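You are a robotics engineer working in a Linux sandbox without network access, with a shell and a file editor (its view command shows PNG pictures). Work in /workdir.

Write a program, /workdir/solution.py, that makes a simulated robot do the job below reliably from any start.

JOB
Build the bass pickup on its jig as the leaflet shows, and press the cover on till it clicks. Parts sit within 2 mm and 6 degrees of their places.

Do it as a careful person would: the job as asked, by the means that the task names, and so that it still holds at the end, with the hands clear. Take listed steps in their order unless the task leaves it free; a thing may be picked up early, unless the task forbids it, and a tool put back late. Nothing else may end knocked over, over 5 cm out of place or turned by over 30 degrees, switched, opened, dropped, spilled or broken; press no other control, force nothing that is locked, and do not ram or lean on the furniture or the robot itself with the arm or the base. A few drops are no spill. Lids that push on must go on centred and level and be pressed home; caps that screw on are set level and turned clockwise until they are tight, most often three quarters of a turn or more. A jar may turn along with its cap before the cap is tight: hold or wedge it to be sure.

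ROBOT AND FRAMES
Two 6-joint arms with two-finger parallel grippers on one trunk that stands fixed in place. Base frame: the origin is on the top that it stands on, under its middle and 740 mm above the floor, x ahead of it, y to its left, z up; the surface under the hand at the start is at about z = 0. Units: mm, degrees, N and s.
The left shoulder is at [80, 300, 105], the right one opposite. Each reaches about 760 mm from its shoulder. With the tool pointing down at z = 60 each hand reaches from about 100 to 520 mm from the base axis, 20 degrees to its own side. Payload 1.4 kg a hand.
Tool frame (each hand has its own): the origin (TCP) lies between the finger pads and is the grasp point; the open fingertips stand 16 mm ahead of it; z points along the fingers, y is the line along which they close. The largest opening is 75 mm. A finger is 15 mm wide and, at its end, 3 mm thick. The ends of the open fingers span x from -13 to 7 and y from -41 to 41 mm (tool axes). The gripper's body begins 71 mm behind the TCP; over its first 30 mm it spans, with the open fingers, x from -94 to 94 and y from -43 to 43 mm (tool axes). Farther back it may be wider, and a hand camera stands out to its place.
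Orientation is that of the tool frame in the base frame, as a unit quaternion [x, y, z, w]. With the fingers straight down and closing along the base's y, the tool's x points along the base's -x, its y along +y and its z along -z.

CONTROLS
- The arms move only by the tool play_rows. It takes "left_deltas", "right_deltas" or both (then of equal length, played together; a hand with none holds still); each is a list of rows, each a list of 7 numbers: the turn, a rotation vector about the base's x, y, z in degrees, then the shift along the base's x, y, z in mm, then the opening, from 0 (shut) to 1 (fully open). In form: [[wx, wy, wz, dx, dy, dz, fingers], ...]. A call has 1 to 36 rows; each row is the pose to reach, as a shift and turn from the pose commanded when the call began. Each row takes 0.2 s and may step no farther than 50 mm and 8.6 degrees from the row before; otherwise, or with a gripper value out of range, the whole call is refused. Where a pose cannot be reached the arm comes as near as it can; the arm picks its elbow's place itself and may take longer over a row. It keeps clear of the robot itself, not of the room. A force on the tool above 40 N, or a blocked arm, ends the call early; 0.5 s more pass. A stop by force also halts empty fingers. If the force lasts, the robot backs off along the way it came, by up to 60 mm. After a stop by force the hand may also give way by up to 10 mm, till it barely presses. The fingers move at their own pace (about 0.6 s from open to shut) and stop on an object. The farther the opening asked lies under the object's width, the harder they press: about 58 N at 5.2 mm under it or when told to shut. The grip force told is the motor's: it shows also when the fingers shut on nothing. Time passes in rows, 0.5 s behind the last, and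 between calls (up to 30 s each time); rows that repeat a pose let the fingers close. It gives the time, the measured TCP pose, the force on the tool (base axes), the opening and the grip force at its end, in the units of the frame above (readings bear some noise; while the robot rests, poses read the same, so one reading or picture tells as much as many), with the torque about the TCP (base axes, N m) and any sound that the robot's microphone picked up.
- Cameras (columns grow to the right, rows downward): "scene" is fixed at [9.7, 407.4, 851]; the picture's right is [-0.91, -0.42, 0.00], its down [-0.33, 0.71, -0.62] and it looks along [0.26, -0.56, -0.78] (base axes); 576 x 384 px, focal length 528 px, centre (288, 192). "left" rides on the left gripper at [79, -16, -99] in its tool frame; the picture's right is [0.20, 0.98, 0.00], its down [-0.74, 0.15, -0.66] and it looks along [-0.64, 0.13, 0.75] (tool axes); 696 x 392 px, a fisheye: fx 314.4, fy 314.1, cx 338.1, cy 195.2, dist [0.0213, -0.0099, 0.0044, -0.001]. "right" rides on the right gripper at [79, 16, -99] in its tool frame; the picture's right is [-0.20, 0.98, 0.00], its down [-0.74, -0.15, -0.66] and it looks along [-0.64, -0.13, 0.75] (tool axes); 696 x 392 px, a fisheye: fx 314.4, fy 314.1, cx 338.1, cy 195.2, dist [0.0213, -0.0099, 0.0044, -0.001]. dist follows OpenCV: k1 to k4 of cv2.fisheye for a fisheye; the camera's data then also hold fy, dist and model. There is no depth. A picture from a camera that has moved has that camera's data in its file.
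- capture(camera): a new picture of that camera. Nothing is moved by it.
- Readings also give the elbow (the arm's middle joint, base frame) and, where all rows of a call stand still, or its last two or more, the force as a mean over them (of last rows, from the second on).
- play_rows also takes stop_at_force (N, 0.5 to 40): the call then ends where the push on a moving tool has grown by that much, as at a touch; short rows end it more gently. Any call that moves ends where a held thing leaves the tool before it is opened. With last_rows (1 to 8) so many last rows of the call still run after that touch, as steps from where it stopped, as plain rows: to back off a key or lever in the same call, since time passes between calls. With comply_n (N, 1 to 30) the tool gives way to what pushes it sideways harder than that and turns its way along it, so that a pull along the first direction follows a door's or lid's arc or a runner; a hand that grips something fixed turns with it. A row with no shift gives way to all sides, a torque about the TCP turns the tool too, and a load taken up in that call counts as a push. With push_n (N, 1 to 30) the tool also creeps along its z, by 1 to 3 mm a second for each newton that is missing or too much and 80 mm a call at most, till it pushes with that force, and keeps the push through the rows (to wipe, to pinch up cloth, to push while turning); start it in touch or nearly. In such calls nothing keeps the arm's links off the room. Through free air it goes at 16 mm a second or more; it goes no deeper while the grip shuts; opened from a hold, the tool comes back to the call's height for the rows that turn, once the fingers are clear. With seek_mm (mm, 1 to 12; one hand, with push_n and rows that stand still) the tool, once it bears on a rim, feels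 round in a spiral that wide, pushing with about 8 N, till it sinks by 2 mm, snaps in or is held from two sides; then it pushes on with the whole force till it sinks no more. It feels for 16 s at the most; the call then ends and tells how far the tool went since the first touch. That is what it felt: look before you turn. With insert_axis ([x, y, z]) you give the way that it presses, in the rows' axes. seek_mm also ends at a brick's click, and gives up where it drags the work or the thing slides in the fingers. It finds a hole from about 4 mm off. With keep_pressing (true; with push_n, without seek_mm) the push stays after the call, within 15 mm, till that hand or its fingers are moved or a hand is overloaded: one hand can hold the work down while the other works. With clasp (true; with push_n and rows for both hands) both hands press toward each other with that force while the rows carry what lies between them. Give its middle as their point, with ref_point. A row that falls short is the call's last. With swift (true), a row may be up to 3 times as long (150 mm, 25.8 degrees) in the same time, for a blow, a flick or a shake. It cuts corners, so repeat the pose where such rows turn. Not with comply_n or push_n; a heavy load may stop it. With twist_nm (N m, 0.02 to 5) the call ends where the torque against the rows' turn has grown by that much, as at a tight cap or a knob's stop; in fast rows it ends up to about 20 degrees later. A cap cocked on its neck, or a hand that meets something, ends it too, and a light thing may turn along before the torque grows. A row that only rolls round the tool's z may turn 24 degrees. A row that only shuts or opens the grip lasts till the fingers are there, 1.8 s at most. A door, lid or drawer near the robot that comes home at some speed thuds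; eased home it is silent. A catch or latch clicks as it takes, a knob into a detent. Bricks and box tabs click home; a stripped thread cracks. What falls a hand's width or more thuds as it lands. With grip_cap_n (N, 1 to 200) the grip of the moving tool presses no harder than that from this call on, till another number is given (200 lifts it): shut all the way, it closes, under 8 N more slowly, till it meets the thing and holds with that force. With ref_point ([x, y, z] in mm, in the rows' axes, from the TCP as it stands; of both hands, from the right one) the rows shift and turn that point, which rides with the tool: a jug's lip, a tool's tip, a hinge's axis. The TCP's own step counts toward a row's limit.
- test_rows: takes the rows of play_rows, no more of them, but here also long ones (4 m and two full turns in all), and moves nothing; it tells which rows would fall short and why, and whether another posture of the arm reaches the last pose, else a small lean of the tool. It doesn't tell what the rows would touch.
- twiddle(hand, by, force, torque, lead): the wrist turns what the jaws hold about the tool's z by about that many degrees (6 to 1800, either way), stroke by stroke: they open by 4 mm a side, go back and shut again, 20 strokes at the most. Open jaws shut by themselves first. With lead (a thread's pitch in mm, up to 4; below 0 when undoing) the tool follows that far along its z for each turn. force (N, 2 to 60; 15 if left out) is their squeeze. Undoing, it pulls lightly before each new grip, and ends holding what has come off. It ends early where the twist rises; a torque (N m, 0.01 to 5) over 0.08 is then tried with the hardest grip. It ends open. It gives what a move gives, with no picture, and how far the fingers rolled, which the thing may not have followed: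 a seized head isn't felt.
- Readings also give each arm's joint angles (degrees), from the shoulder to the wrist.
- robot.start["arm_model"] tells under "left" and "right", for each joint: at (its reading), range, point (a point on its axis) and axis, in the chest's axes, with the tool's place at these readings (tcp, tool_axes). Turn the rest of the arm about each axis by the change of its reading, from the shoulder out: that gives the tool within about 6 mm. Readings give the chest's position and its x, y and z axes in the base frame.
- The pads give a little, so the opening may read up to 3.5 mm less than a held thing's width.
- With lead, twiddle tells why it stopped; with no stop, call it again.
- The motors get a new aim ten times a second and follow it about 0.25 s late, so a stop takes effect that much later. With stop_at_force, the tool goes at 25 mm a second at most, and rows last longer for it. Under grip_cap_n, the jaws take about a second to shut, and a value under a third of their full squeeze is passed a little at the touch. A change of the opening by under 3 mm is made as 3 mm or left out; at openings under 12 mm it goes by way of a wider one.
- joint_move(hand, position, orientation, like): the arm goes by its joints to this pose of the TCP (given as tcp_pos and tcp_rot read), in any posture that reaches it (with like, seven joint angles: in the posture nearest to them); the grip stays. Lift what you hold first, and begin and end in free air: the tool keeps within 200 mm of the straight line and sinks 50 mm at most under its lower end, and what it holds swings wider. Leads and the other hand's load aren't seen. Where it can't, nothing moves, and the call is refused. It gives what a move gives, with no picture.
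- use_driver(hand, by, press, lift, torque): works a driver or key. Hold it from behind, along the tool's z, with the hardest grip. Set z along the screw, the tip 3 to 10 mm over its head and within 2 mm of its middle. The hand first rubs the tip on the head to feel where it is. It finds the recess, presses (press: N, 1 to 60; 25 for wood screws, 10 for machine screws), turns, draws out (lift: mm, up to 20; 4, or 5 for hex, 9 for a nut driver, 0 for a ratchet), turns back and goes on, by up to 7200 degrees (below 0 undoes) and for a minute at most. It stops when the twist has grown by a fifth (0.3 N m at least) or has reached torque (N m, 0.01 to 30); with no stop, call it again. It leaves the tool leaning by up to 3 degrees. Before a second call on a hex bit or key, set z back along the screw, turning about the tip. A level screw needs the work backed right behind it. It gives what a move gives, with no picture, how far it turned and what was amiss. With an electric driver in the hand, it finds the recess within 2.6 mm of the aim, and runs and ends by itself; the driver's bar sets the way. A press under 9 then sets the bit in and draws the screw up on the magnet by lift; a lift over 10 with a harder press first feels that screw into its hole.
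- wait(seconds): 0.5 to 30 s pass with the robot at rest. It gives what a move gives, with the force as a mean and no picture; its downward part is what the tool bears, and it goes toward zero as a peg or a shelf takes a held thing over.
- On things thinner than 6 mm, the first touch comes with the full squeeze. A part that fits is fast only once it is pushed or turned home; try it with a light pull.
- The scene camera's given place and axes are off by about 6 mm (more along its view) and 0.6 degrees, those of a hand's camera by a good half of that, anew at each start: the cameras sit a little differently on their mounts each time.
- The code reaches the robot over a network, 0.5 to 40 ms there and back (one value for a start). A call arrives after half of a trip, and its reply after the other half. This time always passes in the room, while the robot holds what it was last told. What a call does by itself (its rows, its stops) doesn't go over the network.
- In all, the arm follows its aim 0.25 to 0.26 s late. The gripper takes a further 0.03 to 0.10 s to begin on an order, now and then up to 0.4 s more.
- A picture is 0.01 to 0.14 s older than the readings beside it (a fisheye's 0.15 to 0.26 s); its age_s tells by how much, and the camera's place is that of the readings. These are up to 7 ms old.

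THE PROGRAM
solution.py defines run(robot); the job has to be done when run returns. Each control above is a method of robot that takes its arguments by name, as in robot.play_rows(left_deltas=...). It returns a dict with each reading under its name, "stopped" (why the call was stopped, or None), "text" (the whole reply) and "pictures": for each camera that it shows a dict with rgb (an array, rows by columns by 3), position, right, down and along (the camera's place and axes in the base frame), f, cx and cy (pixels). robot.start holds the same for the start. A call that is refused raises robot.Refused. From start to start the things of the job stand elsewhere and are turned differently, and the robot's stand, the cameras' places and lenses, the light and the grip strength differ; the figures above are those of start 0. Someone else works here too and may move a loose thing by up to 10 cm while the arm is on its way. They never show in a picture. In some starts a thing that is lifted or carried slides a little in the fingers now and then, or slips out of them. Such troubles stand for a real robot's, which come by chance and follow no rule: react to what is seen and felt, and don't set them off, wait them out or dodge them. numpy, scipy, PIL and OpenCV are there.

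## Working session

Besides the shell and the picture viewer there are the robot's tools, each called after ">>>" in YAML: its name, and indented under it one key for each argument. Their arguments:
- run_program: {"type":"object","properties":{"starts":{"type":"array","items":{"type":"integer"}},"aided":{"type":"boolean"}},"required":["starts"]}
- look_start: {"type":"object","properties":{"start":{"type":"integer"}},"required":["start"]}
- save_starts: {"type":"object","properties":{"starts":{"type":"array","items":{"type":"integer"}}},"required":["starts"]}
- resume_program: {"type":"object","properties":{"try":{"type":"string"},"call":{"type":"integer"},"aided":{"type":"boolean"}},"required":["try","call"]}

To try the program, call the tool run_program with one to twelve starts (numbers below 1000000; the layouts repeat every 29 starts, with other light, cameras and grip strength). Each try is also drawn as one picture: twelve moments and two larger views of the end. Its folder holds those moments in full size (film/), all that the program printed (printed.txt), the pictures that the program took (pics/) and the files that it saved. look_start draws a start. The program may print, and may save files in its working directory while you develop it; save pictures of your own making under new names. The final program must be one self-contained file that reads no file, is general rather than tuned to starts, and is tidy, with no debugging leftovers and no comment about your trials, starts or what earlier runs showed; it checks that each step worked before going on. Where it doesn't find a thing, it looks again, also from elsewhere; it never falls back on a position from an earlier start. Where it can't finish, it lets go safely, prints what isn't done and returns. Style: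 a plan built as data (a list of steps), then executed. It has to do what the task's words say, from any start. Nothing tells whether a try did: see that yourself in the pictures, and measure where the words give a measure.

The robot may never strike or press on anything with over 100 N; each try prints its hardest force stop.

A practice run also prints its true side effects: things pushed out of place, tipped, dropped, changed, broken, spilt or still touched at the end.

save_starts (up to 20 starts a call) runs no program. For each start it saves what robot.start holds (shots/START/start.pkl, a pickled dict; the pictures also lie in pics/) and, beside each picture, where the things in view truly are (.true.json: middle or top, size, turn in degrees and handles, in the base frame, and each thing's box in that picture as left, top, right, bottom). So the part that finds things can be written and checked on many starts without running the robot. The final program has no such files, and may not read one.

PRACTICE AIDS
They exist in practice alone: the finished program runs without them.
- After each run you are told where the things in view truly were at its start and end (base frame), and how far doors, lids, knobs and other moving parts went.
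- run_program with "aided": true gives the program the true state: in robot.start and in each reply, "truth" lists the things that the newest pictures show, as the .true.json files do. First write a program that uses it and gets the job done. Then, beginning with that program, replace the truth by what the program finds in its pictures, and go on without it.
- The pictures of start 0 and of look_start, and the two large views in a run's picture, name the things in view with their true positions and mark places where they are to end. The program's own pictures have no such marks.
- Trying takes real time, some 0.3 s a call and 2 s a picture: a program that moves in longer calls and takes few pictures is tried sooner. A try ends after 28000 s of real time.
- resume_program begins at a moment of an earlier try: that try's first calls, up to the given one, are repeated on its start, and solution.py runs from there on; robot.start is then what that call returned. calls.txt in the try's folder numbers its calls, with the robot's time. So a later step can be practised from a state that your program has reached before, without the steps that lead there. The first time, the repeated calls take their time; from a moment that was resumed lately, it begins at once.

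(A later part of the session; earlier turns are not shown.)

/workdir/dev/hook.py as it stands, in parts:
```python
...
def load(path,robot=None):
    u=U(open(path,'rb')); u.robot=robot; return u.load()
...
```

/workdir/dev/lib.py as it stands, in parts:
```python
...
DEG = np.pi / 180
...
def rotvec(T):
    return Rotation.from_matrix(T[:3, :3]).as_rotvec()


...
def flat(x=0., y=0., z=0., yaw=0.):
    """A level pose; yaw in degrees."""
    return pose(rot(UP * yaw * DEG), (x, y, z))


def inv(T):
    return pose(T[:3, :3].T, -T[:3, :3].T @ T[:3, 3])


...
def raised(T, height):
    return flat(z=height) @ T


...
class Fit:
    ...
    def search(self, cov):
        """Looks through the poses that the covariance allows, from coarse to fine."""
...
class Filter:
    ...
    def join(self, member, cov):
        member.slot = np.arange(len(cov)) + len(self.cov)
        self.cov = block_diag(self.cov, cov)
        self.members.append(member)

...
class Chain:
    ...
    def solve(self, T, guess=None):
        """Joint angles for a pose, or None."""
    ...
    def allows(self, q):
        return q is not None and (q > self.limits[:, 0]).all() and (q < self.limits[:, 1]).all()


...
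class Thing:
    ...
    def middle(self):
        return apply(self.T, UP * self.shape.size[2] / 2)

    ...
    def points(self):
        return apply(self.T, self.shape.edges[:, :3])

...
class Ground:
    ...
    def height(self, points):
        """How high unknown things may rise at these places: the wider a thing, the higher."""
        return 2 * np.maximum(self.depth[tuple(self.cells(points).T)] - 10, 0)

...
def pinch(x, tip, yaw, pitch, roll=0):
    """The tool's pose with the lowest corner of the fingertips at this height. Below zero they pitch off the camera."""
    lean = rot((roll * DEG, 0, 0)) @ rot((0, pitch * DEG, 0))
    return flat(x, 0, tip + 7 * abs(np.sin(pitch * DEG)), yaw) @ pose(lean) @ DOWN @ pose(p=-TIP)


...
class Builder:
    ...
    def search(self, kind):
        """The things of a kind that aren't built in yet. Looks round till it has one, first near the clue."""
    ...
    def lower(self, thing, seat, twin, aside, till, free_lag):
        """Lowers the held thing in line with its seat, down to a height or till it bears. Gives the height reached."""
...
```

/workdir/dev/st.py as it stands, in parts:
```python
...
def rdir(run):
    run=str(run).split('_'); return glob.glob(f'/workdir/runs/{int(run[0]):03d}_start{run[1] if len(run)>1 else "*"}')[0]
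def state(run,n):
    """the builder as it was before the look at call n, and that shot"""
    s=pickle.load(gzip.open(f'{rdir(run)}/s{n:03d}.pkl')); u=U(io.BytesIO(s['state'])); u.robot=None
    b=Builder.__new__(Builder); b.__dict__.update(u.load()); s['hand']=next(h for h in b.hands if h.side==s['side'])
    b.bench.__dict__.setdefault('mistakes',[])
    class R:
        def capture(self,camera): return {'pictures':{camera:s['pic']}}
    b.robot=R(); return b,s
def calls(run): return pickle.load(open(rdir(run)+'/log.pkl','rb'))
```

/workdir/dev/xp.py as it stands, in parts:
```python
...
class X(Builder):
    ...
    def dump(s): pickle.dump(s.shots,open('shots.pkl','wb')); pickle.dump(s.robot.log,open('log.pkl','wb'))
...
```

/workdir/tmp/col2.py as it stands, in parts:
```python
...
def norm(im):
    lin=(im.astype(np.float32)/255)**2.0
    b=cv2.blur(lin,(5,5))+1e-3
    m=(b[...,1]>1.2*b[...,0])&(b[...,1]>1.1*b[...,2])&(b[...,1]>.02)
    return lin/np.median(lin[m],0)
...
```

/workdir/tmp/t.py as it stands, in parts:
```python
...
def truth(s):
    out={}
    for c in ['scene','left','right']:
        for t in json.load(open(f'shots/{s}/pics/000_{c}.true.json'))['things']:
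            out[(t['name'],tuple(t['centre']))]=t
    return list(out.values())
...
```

```bash
cd /workdir; cat dev/hook.py dev/rep.py dev/st.py dev/sh.py dev/sub.py tmp/t.py dev/replay.py dev/pw.py; ls runs | tail -12; nproc
```

```text
# development wrapper: logs, drawn views and checkpoints round the real program
import sys,pickle,os,time,re,traceback
from viz import *
import lib
class Rec:
    def __init__(s,r): s.r=r; s.start=r.start; s.Refused=r.Refused; s.log=[]; s.last={}
    def __getattr__(s,n):
        def f(**kw):
            r=s.last=getattr(s.r,n)(**kw); s.log.append((n,kw,{k:v for k,v in r.items() if k not in('pictures','truth')}))
            if r.get('heard') or r.get('stopped'): note('  HEARD',r.get('heard'),'STOP',r.get('stopped'),[round(np.linalg.norm(r[h+'_ft_force']),1) for h in('left','right')])
            for k in r:
                if 'out of reach' in k: note('  SHORT',str(r[k])[:90])
            return r
        return f
LOG=None; CUR=None
def note(*a):
    global LOG
    LOG=LOG or open('dev.txt','w'); print(CUR.n if CUR else 0,*a,file=LOG,flush=True)
def err(A,B):
    t=twist_of(inv(A)@B); return np.r_[t[3:],t[:3]/DEG].round(1)
class P(pickle.Pickler):
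    def persistent_id(s,o): return ('kind',o.name) if isinstance(o,Kind) else ('shape',next((k.name for k in KINDS if k.shape is o),None)) if isinstance(o,Shape) else ('robot',0) if isinstance(o,Rec) else ('none',0) if isinstance(o,Fit) else None
class U(pickle.Unpickler):
    def persistent_load(s,p):
        k=next((k for k in KINDS if k.name==p[1]),None); return {'kind':k,'shape':k and k.shape,'robot':s.robot,'none':None}[p[0]]
def load(path,robot=None):
    u=U(open(path,'rb')); u.robot=robot; return u.load()
class X(Builder):
    base=0; step=0; truth=None
    def save(s,name):
        d={k:v for k,v in s.__dict__.items() if k not in('shots',)}; d['base']=s.n; P(open(name+'.pkl','wb')).dump(d)
    @property
    def n(s): return s.base+len(s.robot.log)
    def look(s,h):
        t0=time.process_time(); before=set(s.bench.things); import io; b=io.BytesIO(); P(b).dump({k:v for k,v in s.__dict__.items() if k!='shots'})
        v=super().look(h); r=s.robot.last; s.truth=r.get('truth'); p=r['pictures'][h.side]
        fits=[t for t in s.bench.things if t.fit is not None and t.fit.view is v]
        cv2.imwrite(f'v{s.n:03d}.jpg',draw(p['rgb'],[t.fit for t in fits],2,text=f'{s.n}')[...,::-1],[1,88])
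        import gzip; pickle.dump(dict(n=s.n,pic=p,side=h.side,truth=s.truth,state=b.getvalue()),gzip.open(f's{s.n:03d}.pkl','wb',1))
        one=lambda t:f"{t.kind.name[:4]}@{t.middle[0]:.0f},{t.middle[1]:.0f},{t.middle[2]:.0f}"+(f"t{tilt(t.T):.0f}" if tilt(t.T)>2 else '')
        note(f'  look {h.side[0]} {time.process_time()-t0:.1f}s',' '.join(f"{'*' if t.holder else ''}{t.kind.name[:2]}{t.fit.share*100:.0f}{'' if t.seen else '!' if t.seen is False else '?'}" for t in fits),*['+'+one(t) for t in s.bench.things if t not in before],*['-'+one(t) for t in before if t not in s.bench.things])
        return v
    def true(s,kind,near):
        L=[t for t in s.truth or [] if kind.name[-4:] in t['name'] and 'leaf' not in t['name'] and 'bridge' not in t['name']]
        return [(t['centre'],t['yaw'],t['tilt']) for t in sorted(L,key=lambda t:np.linalg.norm(t['centre']-near))[:1]]
    def take(s,t,g):
        note(f'TAKE {t.kind.name} {t.middle.round()} t{tilt(t.T):.0f} {g.hand.side} r{g.hand.distance(t.middle):.0f} grip',g.grip[:3,3].round(),(rotvec(g.grip@DOWN)/DEG).round(),g.opening)
        super().take(t,g); note('  held w',g.hand.width,err(inv(g.grip),t.T))
    def lower(s,t,seat,twin,aside,till,*a):
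        h=t.holder; tr=[]; f=h.follow
        def follow(*a,**k): f(*a,**k); tr.append(np.r_[(inv(seat.at())@h.tool@t.T@inv(twin))[:3,3],h.lag])
        h.follow=follow
        try: z=super().lower(t,seat,twin,aside,till,*a)
        finally: del h.follow
        note('  lower',aside,' '.join('%.1f,%.1f,%.1f/%.0f'%tuple(x) for x in tr),'F',h.force[2]); return z
    def put(s,t,seat):
        note('PUT',t.kind.name,'on',seat.base.kind.name if seat.base else seat.at()[:2,3]); return super().put(t,seat)
    def seated(s,t,seat,twin,h):
        ok=super().seated(t,seat,twin,h); note('  SEATED' if ok else '  NOT SEATED',t.seen,t.fit and round(t.fit.share,2),err(seat.at()@twin,t.T),s.true(t.kind,t.middle)); return ok
    def recover(s): note('RECOVER'); super().recover()
    def carry_out(s,action,args):
        s.save(f'c{s.n}'); note('STEP',s.step,action,args[:1],f't{s.robot.log[-1][2].get("time") if s.robot.log else 0}'); super().carry_out(action,args); s.step+=1
        if action=='survey': note(describe(s.bench))
def dev_run(robot,ck=None,stop=99):
    global CUR
    robot=Rec(robot); x=X(robot) if not ck else X.__new__(X)
    if ck: x.__dict__.update(load(ck,robot))
    CUR=x; plan=make_plan()[x.step:stop]; t0=time.time()
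    def pr(*a): note('PRINT',*a); print(x.n,*[str(v)[:110] for v in a])
    lib.print=pr; lib.Builder=lambda r:x; lib.make_plan=lambda:plan
    try: lib.run(robot)
    finally: pickle.dump(robot.log,open('log.pkl','wb')); note('END',round(time.time()-t0),'s real')
# rep.py run [starts]: a few lines a try
import sys,glob,re
for d in sorted(glob.glob(f'/workdir/runs/{int(sys.argv[1]):03d}_start*')):
    if len(sys.argv)>2 and d.split('start')[1] not in sys.argv[2:]: continue
    out=''; short=0
    for l in open(d+'/dev.txt'):
        w=l.split(); n,k=w[0],w[1]
        if k=='STEP': out+=f' [{n}]' if w[2] in('1','2','6','14') else ''
        elif k=='TAKE':
            m=re.search(r'TAKE (\w+).*\] t(\d+) (\w)\w+ r(\d+)',l); out+=f' {m[1][:2]}{m[3].upper()}{m[4]}'+(f't{m[2]}' if int(m[2])>3 else '')
        elif k=='PUT' and '[' in l: out+='~'
        elif k=='SEATED': out+='+'
        elif k=='SHORT': short+=1; out+='' if out.endswith('^') else '^'
        elif k=='PRINT' and 'Trying' in l: out+=f' <{n} '+re.sub(r'the |\(stopped in row \d+ \(\w+ hand\): ','',l.split('again: ')[1].strip())[:44]+'>'
        elif k=='HEARD' and w[2]!='None': out+=f' {w[2]}@'+str(max(map(float,re.findall(r'float64\(([\d.]+)',l))))
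        elif k=='PRINT': out+=' DONE' if 'clicked' in l else ' STOPPED'
        elif k=='END': out+=f' {n}c {w[2]}s'
    print(d[14:],out if len(out)<700 else out[:560]+' ... '+out[-120:])
import sys,gzip,io,glob; sys.path.insert(0,'/workdir/dev')
from hook import *
def rdir(run):
    run=str(run).split('_'); return glob.glob(f'/workdir/runs/{int(run[0]):03d}_start{run[1] if len(run)>1 else "*"}')[0]
def state(run,n):
    """the builder as it was before the look at call n, and that shot"""
    s=pickle.load(gzip.open(f'{rdir(run)}/s{n:03d}.pkl')); u=U(io.BytesIO(s['state'])); u.robot=None
    b=Builder.__new__(Builder); b.__dict__.update(u.load()); s['hand']=next(h for h in b.hands if h.side==s['side'])
    b.bench.__dict__.setdefault('mistakes',[])
    class R:
        def capture(self,camera): return {'pictures':{camera:s['pic']}}
    b.robot=R(); return b,s
def calls(run): return pickle.load(open(rdir(run)+'/log.pkl','rb'))
import gzip,pickle,sys,cv2,glob,numpy as np
# sh.py run[_start] cols scale box|- n n n   (drawn views v###.png, box in units of the 696x392 picture)
run=sys.argv[1].split('_'); d=glob.glob(f'/workdir/runs/{int(run[0]):03d}_start{run[1] if len(run)>1 else "*"}')[0]
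cols,sc=int(sys.argv[2]),float(sys.argv[3]); box=None if sys.argv[4]=='-' else list(map(int,sys.argv[4].split(',')))
ims=[]
for n in sys.argv[5:]:
    if n[0]=='r': im=np.ascontiguousarray(pickle.load(gzip.open(f'{d}/s{int(n[1:]):03d}.pkl'))['pic']['rgb'][...,::-1]).astype(np.uint8); im=cv2.resize(im[::-1,::-1] if im.shape[1]==696 else im,(1392,784),interpolation=cv2.INTER_CUBIC)
    else: im=cv2.imread(f'{d}/v{int(n):03d}.jpg')
    if box: x,y,w,h=[2*b for b in box]; im=im[y:y+h,x:x+w]
    im=cv2.resize(im,None,fx=sc/2,fy=sc/2,interpolation=cv2.INTER_AREA if sc<2 else cv2.INTER_CUBIC); cv2.putText(im,n,(im.shape[1]-45,15),0,.5,(0,255,255),1); ims.append(im)
while len(ims)%cols: ims.append(ims[0]*0)
cv2.imwrite('/workdir/tmp/a.png',np.vstack([np.hstack(ims[i:i+cols]) for i in range(0,len(ims),cols)]))
def sub(p,a,b):
    p=p if '/' in p else __import__('glob').glob('/workdir/src/'+p+'*.py')[0]
    s=open(p).read(); assert s.count(a)==1,(p,s.count(a),a); open(p,'w').write(s.replace(a,b))
import json,glob
def truth(s):
    out={}
    for c in ['scene','left','right']:
        for t in json.load(open(f'shots/{s}/pics/000_{c}.true.json'))['things']:
            out[(t['name'],tuple(t['centre']))]=t
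    return list(out.values())
if __name__=='__main__':
  names=set()
  for s in range(0,32):
    T=truth(s)
    print('---',s)
    for n in ['brass base plate','alnico bar','wound coil','pickup cover']:
        print('  ',n,' | '.join(f"{[int(x) for x in t['centre']]} y{t['yaw']:.0f} t{t['tilt']} {t['foot_top_z']}" for t in T if t['name']==n))
    print('   poles',' '.join(f"{[int(x) for x in t['centre']]}"+(f"t{t['tilt']}" if t['tilt'] else '') for t in T if t['name']=='pole piece'))
    names|={t['name'] for t in T}
  print(names)
# replay.py run upto : the looks of a run again, from the start, with the present code (no handling)
from st import *
run=sys.argv[1]; upto=int(sys.argv[2]); L=calls(run); start=pickle.load(open('/workdir/shots/%d/start.pkl'%int(rdir(run).split('start')[1]),'rb'))
class R:
    def capture(self,camera): return {'pictures':{camera:self.pic}}
r=R(); r.start=start; b=Builder(r)
for i,(n,kw,rep) in enumerate(L[:upto],1):
    if n=='capture':
        r.pic=pickle.load(gzip.open(f'{rdir(run)}/s{i:03d}.pkl'))['pic']; b.look(b.hands[kw['camera']=='right'])
    else:
        for h in b.hands: h.note(rep)
print(describe(b.bench))
# pw.py run x,y,z [from,to]: crops of colours and picture at a place in all shots that see it
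from st import *
run=sys.argv[1]; at=np.array(list(map(float,sys.argv[2].split(',')))); lo,hi=map(int,sys.argv[3].split(',')); ims=[]; R=int(sys.argv[4]) if len(sys.argv)>4 else 30
for f in sorted(glob.glob(rdir(run)+'/s*.pkl')):
  n=int(f[-7:-4])
  if not lo<=n<=hi: continue
  b,s=state(run,n); h=s['hand']; v=View(s['pic']); h.mounts.append(inv(h.read)@v.given); p=apply(inv(h.camera),at); c=v.pixels(p)
  if not v.inside(c) or np.linalg.norm(p)>380: continue
  box=(max(696-c[0]-R,0),max(392-c[1]-R,0),2*R,2*R); k=75/R
  pad=lambda im:cv2.copyMakeBorder(im[:150,:150],0,150-im[:150].shape[0],0,150-im[:,:150].shape[1],0)
  ims.append(np.vstack([pad(draw(s['pic']['rgb'],[],k,box,'%d %.0f'%(n,np.linalg.norm(p)))),pad(draw(PAL[v.colours],[],k,box))]))
sheet(ims[:18],min(9,len(ims)))
011_start32
012_start32
013_start3
014_start1
014_start11
014_start4
015_start11
015_start17
015_start2
015_start20
015_start6
015_start8
2
```

View /workdir/start0/pics/000_scene.png

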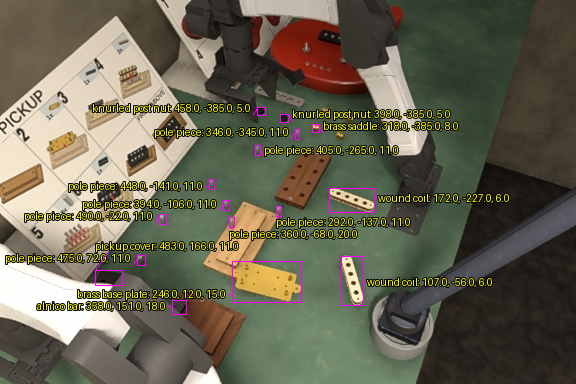

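```bash
cd /workdir; cat > tmp/lay.py <<'E'
import sys; sys.path.insert(0,'tmp')
from t import *
import numpy as np
T=truth(2)
seen=set()
for t in T:
    if t['name'] not in seen: seen.add(t['name']); print({k:v for k,v in t.items() if k not in('box',)})
E
python3 tmp/lay.py | cut -c1-260
```

```text
{'name': 'brass base plate', 'centre': [179.0, 120.0, 19.0], 'size': [128.0, 55.0, 18.0], 'yaw': 45.0, 'tilt': 11, 'foot_top_z': [-2.0, 40.0]}
{'name': 'alnico bar', 'centre': [285.0, 197.0, 8.0], 'size': [70.0, 19.0, 6.0], 'yaw': -81.0, 'tilt': 0, 'foot_top_z': [5.0, 11.0]}
{'name': 'wound coil', 'centre': [335.0, -4.0, 6.0], 'size': [95.0, 19.0, 12.0], 'yaw': 95.0, 'tilt': 0, 'foot_top_z': [0.0, 12.0]}
{'name': 'pole piece', 'centre': [431.0, -295.0, 11.0], 'size': [10.0, 10.0, 22.0], 'yaw': 164.0, 'tilt': 0, 'foot_top_z': [0.0, 22.0]}
{'name': 'pickup cover', 'centre': [373.0, 255.0, 11.0], 'size': [102.0, 55.0, 22.0], 'yaw': 70.0, 'tilt': 0, 'foot_top_z': [0.0, 22.0]}
{'name': 'knurled post nut', 'centre': [408.0, -335.0, 5.0], 'size': [18.0, 18.0, 9.0], 'yaw': 90.0, 'tilt': 0, 'foot_top_z': [0.0, 9.0]}
{'name': 'bridge bar', 'centre': [388.0, -395.0, 5.0], 'size': [28.0, 126.0, 10.0], 'yaw': -90.0, 'tilt': 0, 'foot_top_z': [0.0, 10.0]}
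{'name': 'brass saddle', 'centre': [268.0, -335.0, 8.0], 'size': [12.0, 14.0, 15.0], 'yaw': -79.0, 'tilt': 0, 'foot_top_z': [0.0, 15.0]}
```

```bash
cd /workdir; cat > dev/gm.py <<'E'
# gm.py run:n ... : ground maps, x up and y to the left
from st import *
ims=[]
for a in sys.argv[1:]:
    run,n=a.split(':'); f=[int(x[-7:-4]) for x in sorted(glob.glob(rdir(run)+'/s*.pkl'))]; n=min(f,key=lambda k:abs(k-int(n)))
    b,s=state(run,n); g=b.bench.ground; H=g.height(g.points.reshape(-1,3)).reshape(g.bare.shape)
    im=np.zeros(g.bare.shape+(3,),np.uint8); im[:]=(90,90,90); im[...,2]=np.clip(90+H,0,255); im[g.bare>0]=(60,140,60); im[g.covered>0]=(200,150,60)
    im=cv2.resize(np.ascontiguousarray(im[::-1,::-1]),None,fx=2,fy=2,interpolation=0)
    px=lambda x,y:(int((720-y)/2),int((740-x)/2))
    for x in range(0,701,100): cv2.putText(im,str(x),px(x,715),0,.35,(255,255,255)); cv2.line(im,px(x,660),px(x,-720),(150,150,150))
    for y in range(-600,601,200): cv2.putText(im,str(y),px(-80,y+20),0,.35,(255,255,255))
    for t in b.bench.things: cv2.circle(im,px(*t.middle[:2]),2,(0,255,255),-1)
    cv2.putText(im,a,(300,15),0,.5,(0,255,255)); ims.append(im)
while len(ims)%2: ims.append(ims[0]*0)
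cv2.imwrite('/workdir/tmp/a.png',np.vstack([np.hstack(ims[i:i+2]) for i in range(0,len(ims),2)]))
E
cd dev; python3 gm.py 15_2:338 15_6:500 15_20:60 15_17:200
```

```text
(no output)
```

View /workdir/tmp/a.png

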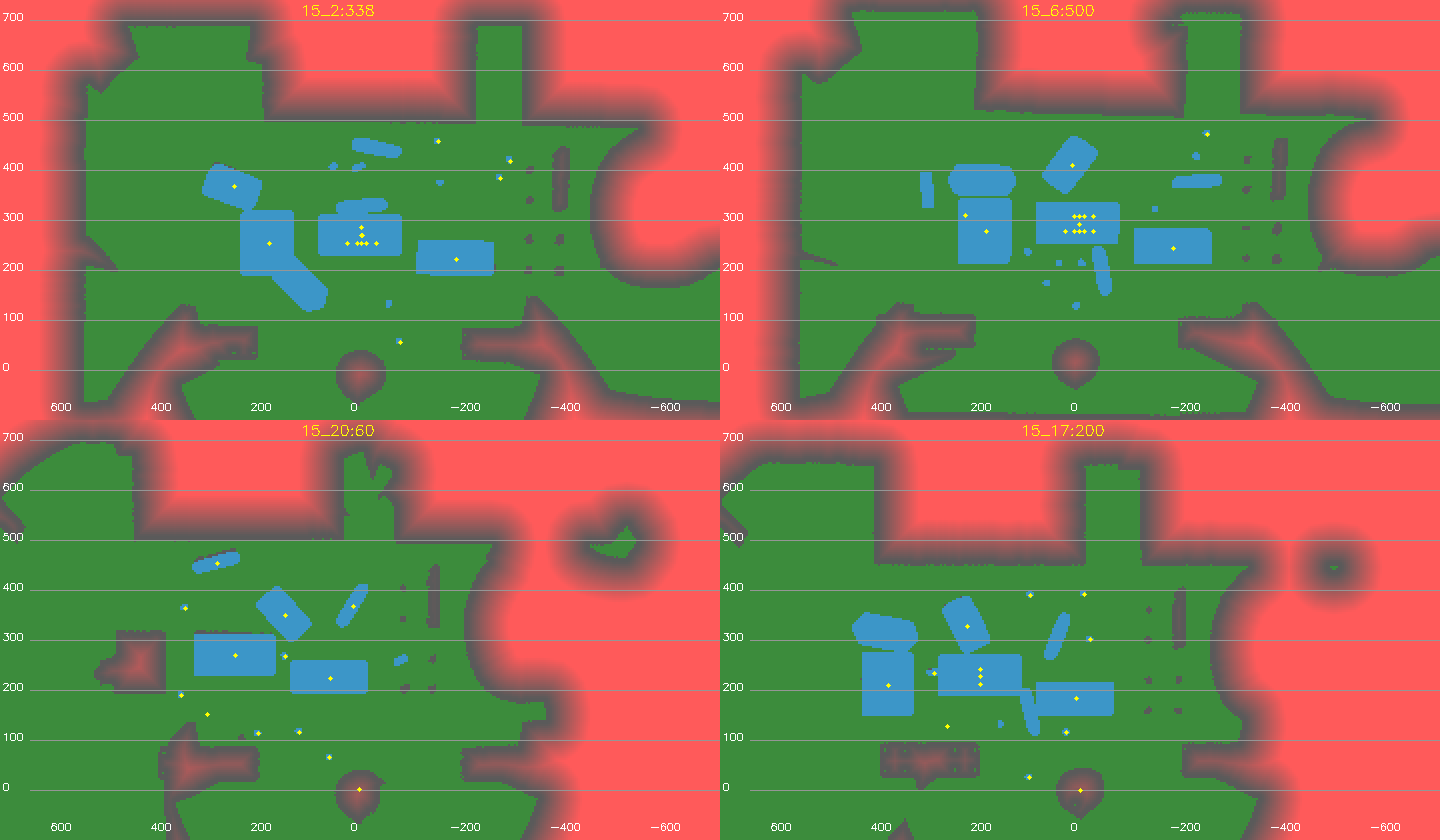

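```bash
cd /workdir; cat > solution.py <<'E'
import sys; sys.path.insert(0,'/workdir/dev')
from hook import *
def run(robot):
    b=Builder(robot); h=b.hands[0]; out=[]
    def test(poses):
        rows=[np.r_[rotvec(T@inv(h.aim))/DEG,T[:3,3]-h.aim[:3,3],.3].tolist() for T in poses]
        return robot.test_rows(left_deltas=rows)
    def at(r,bearing,tip,turn,pitch): return flat(*h.chain.foot,bearing)@pinch(r,tip,turn,pitch)
    for r in (90,105,120,140,160,180):
      for turn in (0,45,90,-45,-90,120):
        for pitch in (-20,0,15,30,45):
            T=at(r,0,14,turn,pitch); R=test([at(260,0,80,turn,pitch),raised(T,30),T]); q=h.chain.solve(T)
            out.append((r,0,turn,pitch,h.chain.allows(q),q,{k:v for k,v in R.items() if k not in('pictures','truth')}))
    for r in (150,175,200,225):
      for turn in (0,45,90,-45,-90):
        for pitch in (-30,-15,0):
            T=at(r,-100,14,turn,pitch); R=test([at(220,-45,80,turn,pitch),at(180,-80,80,turn,pitch),raised(T,30),T]); q=h.chain.solve(T)
            out.append((r,-100,turn,pitch,h.chain.allows(q),q,{k:v for k,v in R.items() if k not in('pictures','truth')}))
    pickle.dump(out,open('out.pkl','wb'))
E
```

```text
(no output)
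```

>>> run_program:
  starts: [17]
  aided: true

```text
start 17: the program ran to its end; ended at 0 s after 240 calls; force stops 0; side effects: none; picture: runs/016_start17/film.png
truly, at the start (base frame, mm): brass base plate middle [312.0, 389.0, 9.0], turned -101.0 degrees; alnico bar middle [234.0, 397.0, 8.0], turned -87.0 degrees; wound coil middle [156.0, 100.0, 6.0], turned 15.0 degrees; wound coil middle [306.0, 45.0, 6.0], turned -21.0 degrees; pole piece middle [128.0, 268.0, 11.0], turned 163.0 degrees; pole piece middle [392.0, -6.0, 11.0], turned 178.0 degrees; pole piece middle [301.0, -19.0, 11.0], turned 160.0 degrees; pole piece middle [131.0, 159.0, 11.0], turned -38.0 degrees; pole piece middle [391.0, 101.0, 11.0], turned 90.0 degrees; pole piece middle [237.0, 293.0, 5.0], turned -177.0 degrees; pole piece middle [26.0, 104.0, 11.0], turned -57.0 degrees; pole piece middle [116.0, 28.0, 11.0], turned 71.0 degrees; pickup cover middle [329.0, 227.0, 11.0], turned 26.0 degrees; bridge leaflet middle [542.0, -330.0, 133.0], turned -90.0 degrees; bridge bar middle [338.0, -195.0, 5.0], turned -90.0 degrees; pickup leaflet middle [542.0, 200.0, 133.0], turned -90.0 degrees
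truly, at the end (base frame, mm): brass base plate middle [312.0, 389.0, 9.0], turned -101.0 degrees; alnico bar middle [234.0, 397.0, 8.0], turned -87.0 degrees; wound coil middle [156.0, 100.0, 6.0], turned 15.0 degrees; wound coil middle [306.0, 45.0, 6.0], turned -21.0 degrees; pole piece middle [128.0, 268.0, 11.0], turned 163.0 degrees; pole piece middle [392.0, -6.0, 11.0], turned 178.0 degrees; pole piece middle [301.0, -19.0, 11.0], turned 160.0 degrees; pole piece middle [131.0, 159.0, 11.0], turned -38.0 degrees; pole piece middle [391.0, 101.0, 11.0], turned 90.0 degrees; pole piece middle [237.0, 293.0, 5.0], turned -177.0 degrees; pole piece middle [26.0, 104.0, 11.0], turned -57.0 degrees; pole piece middle [116.0, 28.0, 11.0], turned 71.0 degrees; pickup cover middle [329.0, 227.0, 11.0], turned 26.0 degrees; bridge leaflet middle [542.0, -330.0, 133.0], turned -90.0 degrees; bridge bar middle [338.0, -195.0, 5.0], turned -90.0 degrees; pickup leaflet middle [542.0, 200.0, 133.0], turned -90.0 degrees
```

```bash
cd /workdir; cat > tmp/o.py <<'E'
import pickle,re,collections
O=pickle.load(open('runs/016_start17/out.pkl','rb'))
print(O[0][-1]); print(O[100][-1]); print(O[170][-1])
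tab=collections.OrderedDict(); why=collections.Counter()
for r,b,turn,pitch,ok,q,R in O:
    t=R['text']; why[re.sub(r'-?[\d.]+','#',t)[:170]]+=1
E
python3 tmp/o.py | cut -c1-900
```

```text
{'stopped': None, 'text': "left hand would fall short: row 2, 3 (row 2: the arm would meet the robot's body; short by 96.0 mm and 0.0 degrees; no clear posture reaches the last pose from here)", 'left hand would fall short': "row 2, 3 (row 2: the arm would meet the robot's body; short by 96.0 mm and 0.0 degrees; no clear posture reaches the last pose from here)"}
{'stopped': None, 'text': 'every row is in reach', 'every row is in reach': ''}
{'stopped': None, 'text': 'every row is in reach', 'every row is in reach': ''}
```

```bash
cd /workdir; cat >> tmp/o.py <<'E'
    m=re.search(r'fall short: row ([\d, -]+)\(row \d+: ([^;]*)',t); n=3 if b==0 else 4
    c='.' if not m else ('B' if 'body' in m[2] else 'J') if str(n) in m[1] else 'x'
    tab.setdefault((b,r),{}).setdefault(turn,[]).append(c if ok else c.lower() if c!='.' else ',')
print()
for k,v in tab.items(): print(k,'  '.join(f"{t}:{''.join(c)}" for t,c in v.items()))
for k,v in why.items(): print(v,k)
E
python3 tmp/o.py | tail -n +4| cut -c1-200
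```

```text
(0, 90) 0:BBBJx  45:BB.xx  90:BBBBB  -45:BBBJx  -90:BBBBB  120:jBBBB
(0, 105) 0:BBBxx  45:B..xx  90:BBBBB  -45:BBBxx  -90:BBBBB  120:jBBBB
(0, 120) 0:BBBxx  45:B..xx  90:BBBB.  -45:B..xx  -90:BBB..  120:jBBBB
(0, 140) 0:BB.xx  45:...xx  90:.....  -45:...xx  -90:.....  120:jBBBB
(0, 160) 0:B..xx  45:...xx  90:.....  -45:...xx  -90:.....  120:j....
(0, 180) 0:B..xx  45:...xx  90:.....  -45:...xx  -90:.....  120:j....
(-100, 150) 0:BBB  45:BB.  90:bBB  -45:B..  -90:jJB
(-100, 175) 0:BBB  45:...  90:...  -45:..B  -90:JJJ
(-100, 200) 0:B.B  45:.BB  90:B..  -45:.BB  -90:JJJ
(-100, 225) 0:BBB  45:BBB  90:BBB  -45:BBB  -90:BBJ
34 left hand would fall short: row #, # (row #: the arm would meet the robot's body; short by # mm and # degrees; no clear posture reaches the last pose from here)
53 left hand would fall short: row #, # (row #: the arm would meet the robot's body; short by # mm and # degrees; no clear posture reaches the last pose from here; it does w
4 left hand would fall short: row #, #, # (row #: joint # at its end (# is at the shoulder); short by # mm and # degrees; no clear posture reaches the last pose from here; 
28 left hand would fall short: row #, # (row #: joint # at its end (# is at the shoulder); short by # mm and # degrees; another posture of the arm reaches the last pose)
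87 every row is in reach
11 left hand would fall short: row # (row #: joint # at its end (# is at the shoulder); short by # mm and # degrees; another posture of the arm reaches the last pose)
2 left hand would fall short: row #, # (row #: joint # at its end (# is at the shoulder); short by # mm and # degrees; no clear posture reaches the last pose from here; it 
3 left hand would fall short: row #, #, # (row #: joint # at its end (# is at the shoulder); short by # mm and # degrees; no clear posture reaches the last pose from here)
10 left hand would fall short: row # (row #: the arm would meet the robot's body; short by # mm and # degrees; no clear posture reaches the last pose from here; it does with
1 left hand would fall short: row # (row #: the arm would meet the robot's body; short by # mm and # degrees; another posture of the arm reaches the last pose)
3 left hand would fall short: row #, #, # (row #: the arm would meet the robot's body; short by # mm and # degrees; no clear posture reaches the last pose from here; it doe
3 left hand would fall short: row #, # (row #: joint # at its end (# is at the shoulder); short by # mm and # degrees; no clear posture reaches the last pose from here)
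1 left hand would fall short: row #, #, # (row #: the arm would meet the robot's body; short by # mm and # degrees; another posture of the arm reaches the last pose)
```

```bash
cd /workdir; ls runs/015_start2/film | head -20; python3 -c "
import cv2,glob,numpy as np
F=sorted(glob.glob('runs/015_start2/film/*')); print(cv2.imread(F[0]).shape)
ims=[cv2.imread(F[i]) for i in (2,6,8,9)]
ims=[cv2.resize(i,(720,480)) for i in ims]
cv2.imwrite('tmp/a.png',np.vstack([np.hstack(ims[:2]),np.hstack(ims[2:])]))"
```

```text
00_0s.png
01_25s.png
02_64s.png
03_88s.png
04_113s.png
05_161s.png
06_201s.png
07_280s.png
08_346s.png
09_427s.png
10_583s.png
11_617s.png
(400, 640, 3)
```

View /workdir/tmp/a.png

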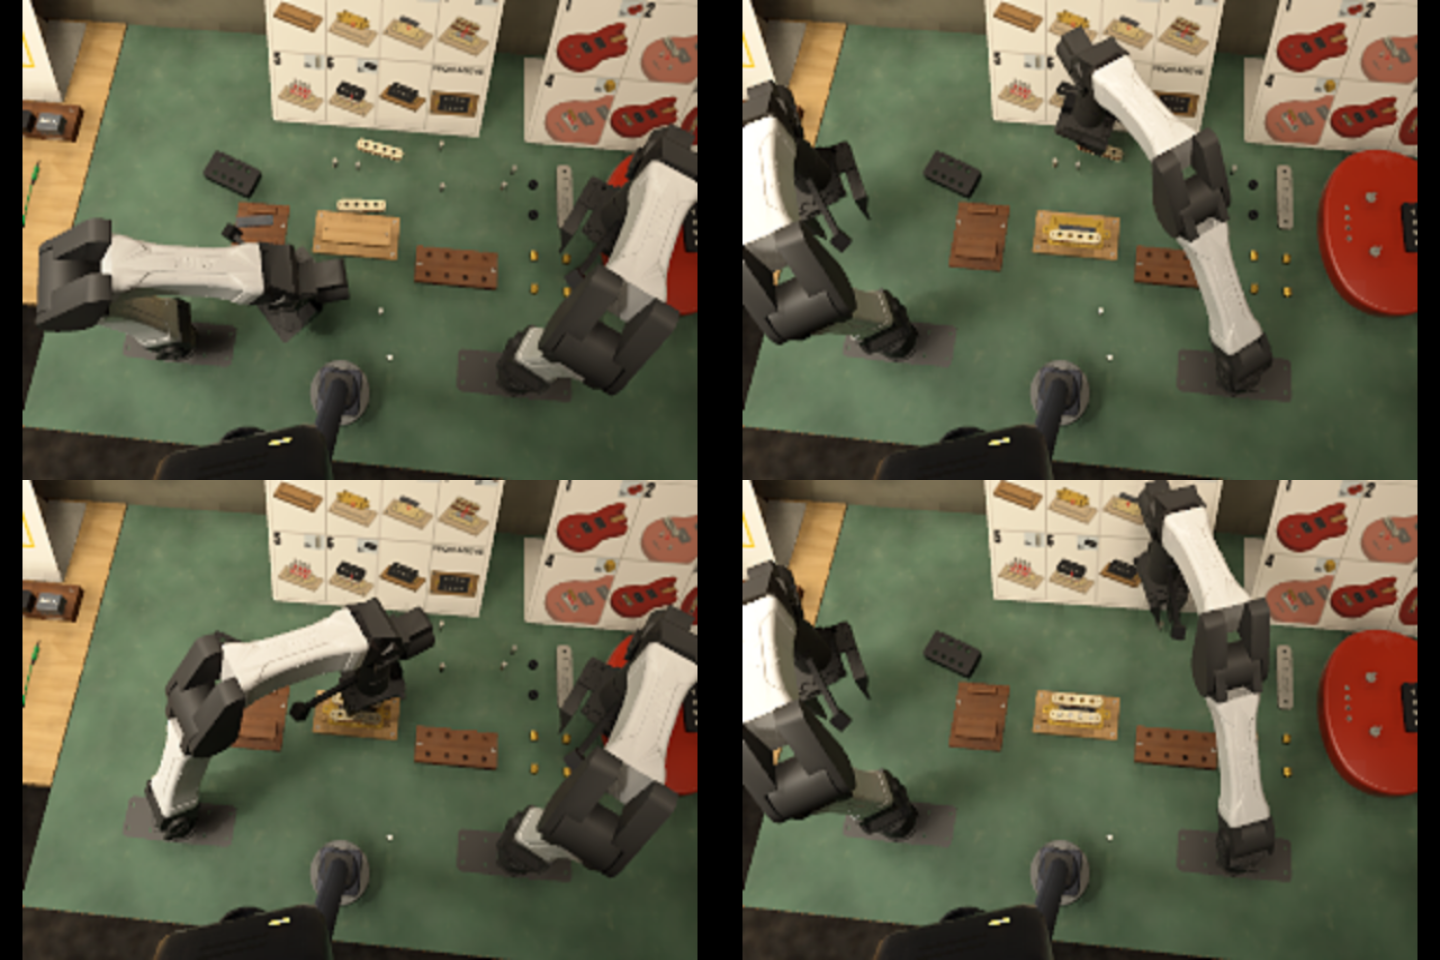

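```bash
cd /workdir/dev; cat > ../tmp/lag.py <<'E'
import sys; sys.path.insert(0,'/workdir/dev')
from st import *
for run in ['14_1','15_11','15_17','15_6','15_8','15_2']:
    L=calls(run); start=pickle.load(open('/workdir/shots/%s/start.pkl'%run.split('_')[1],'rb'))
    aim={s:np.array(start[s+'_tcp_pos']) for s in('left','right')}; out=[]
    for i,(n,kw,r) in enumerate(L,1):
        if n!='play_rows': continue
        s='left' if 'left_deltas' in kw else 'right'; p=np.array(r[s+'_tcp_pos'])
        aim[s]=aim[s]+kw[s+'_deltas'][-1][3:6]
        if r['stopped'] or 'out of reach' in r['text']: aim[s]=p
        out.append(np.r_[p-aim[s],np.linalg.norm(p-aim[s]),np.linalg.norm(r[s+'_ft_force']),i])
    o=np.array(out); print(run,'z',np.percentile(o[:,2],[1,10,50,90,99]).round(),'xy',np.percentile(np.hypot(o[:,0],o[:,1]),[50,90,99]).round(),'all',np.percentile(o[:,3],[50,90,97,99]).round(),'F',np.percentile(o[:,4],[50,90,99]).round(), 'big',[int(i) for i in o[o[:,3]>22,5]][:14])
E
python3 ../tmp/lag.py
```

```text
14_1 z [-4. -2.  1.  5. 18.] xy [1. 2. 2.] all [ 2.  5. 10. 18.] F [ 2.  5. 15.] big [486, 487, 488, 489]
15_11 z [-4. -2.  1.  4. 11.] xy [1. 2. 3.] all [ 2.  5.  8. 11.] F [1. 5. 9.] big []
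15_17 z [-3. -0.  1.  8. 11.] xy [1. 2. 3.] all [ 2.  9.  9. 12.] F [ 2.  5. 12.] big []
15_6 z [-11.  -6.   1.   5.  24.] xy [2. 5. 8.] all [ 4.  9. 13. 25.] F [ 2.  6. 11.] big [483, 484, 485, 486, 497, 498, 499, 500, 501, 502, 1066, 1067, 1068]
15_8 z [-4. -1.  0.  2. 11.] xy [0. 1. 2.] all [ 1.  3.  7. 11.] F [ 1.  4. 10.] big []
15_2 z [-14.  -3.   1.  52.  93.] xy [ 1.  8. 13.] all [ 3. 53. 82. 93.] F [ 3. 19. 32.] big [343, 344, 345, 346, 347, 348, 349, 359, 360, 361, 362, 363, 376, 377]
```

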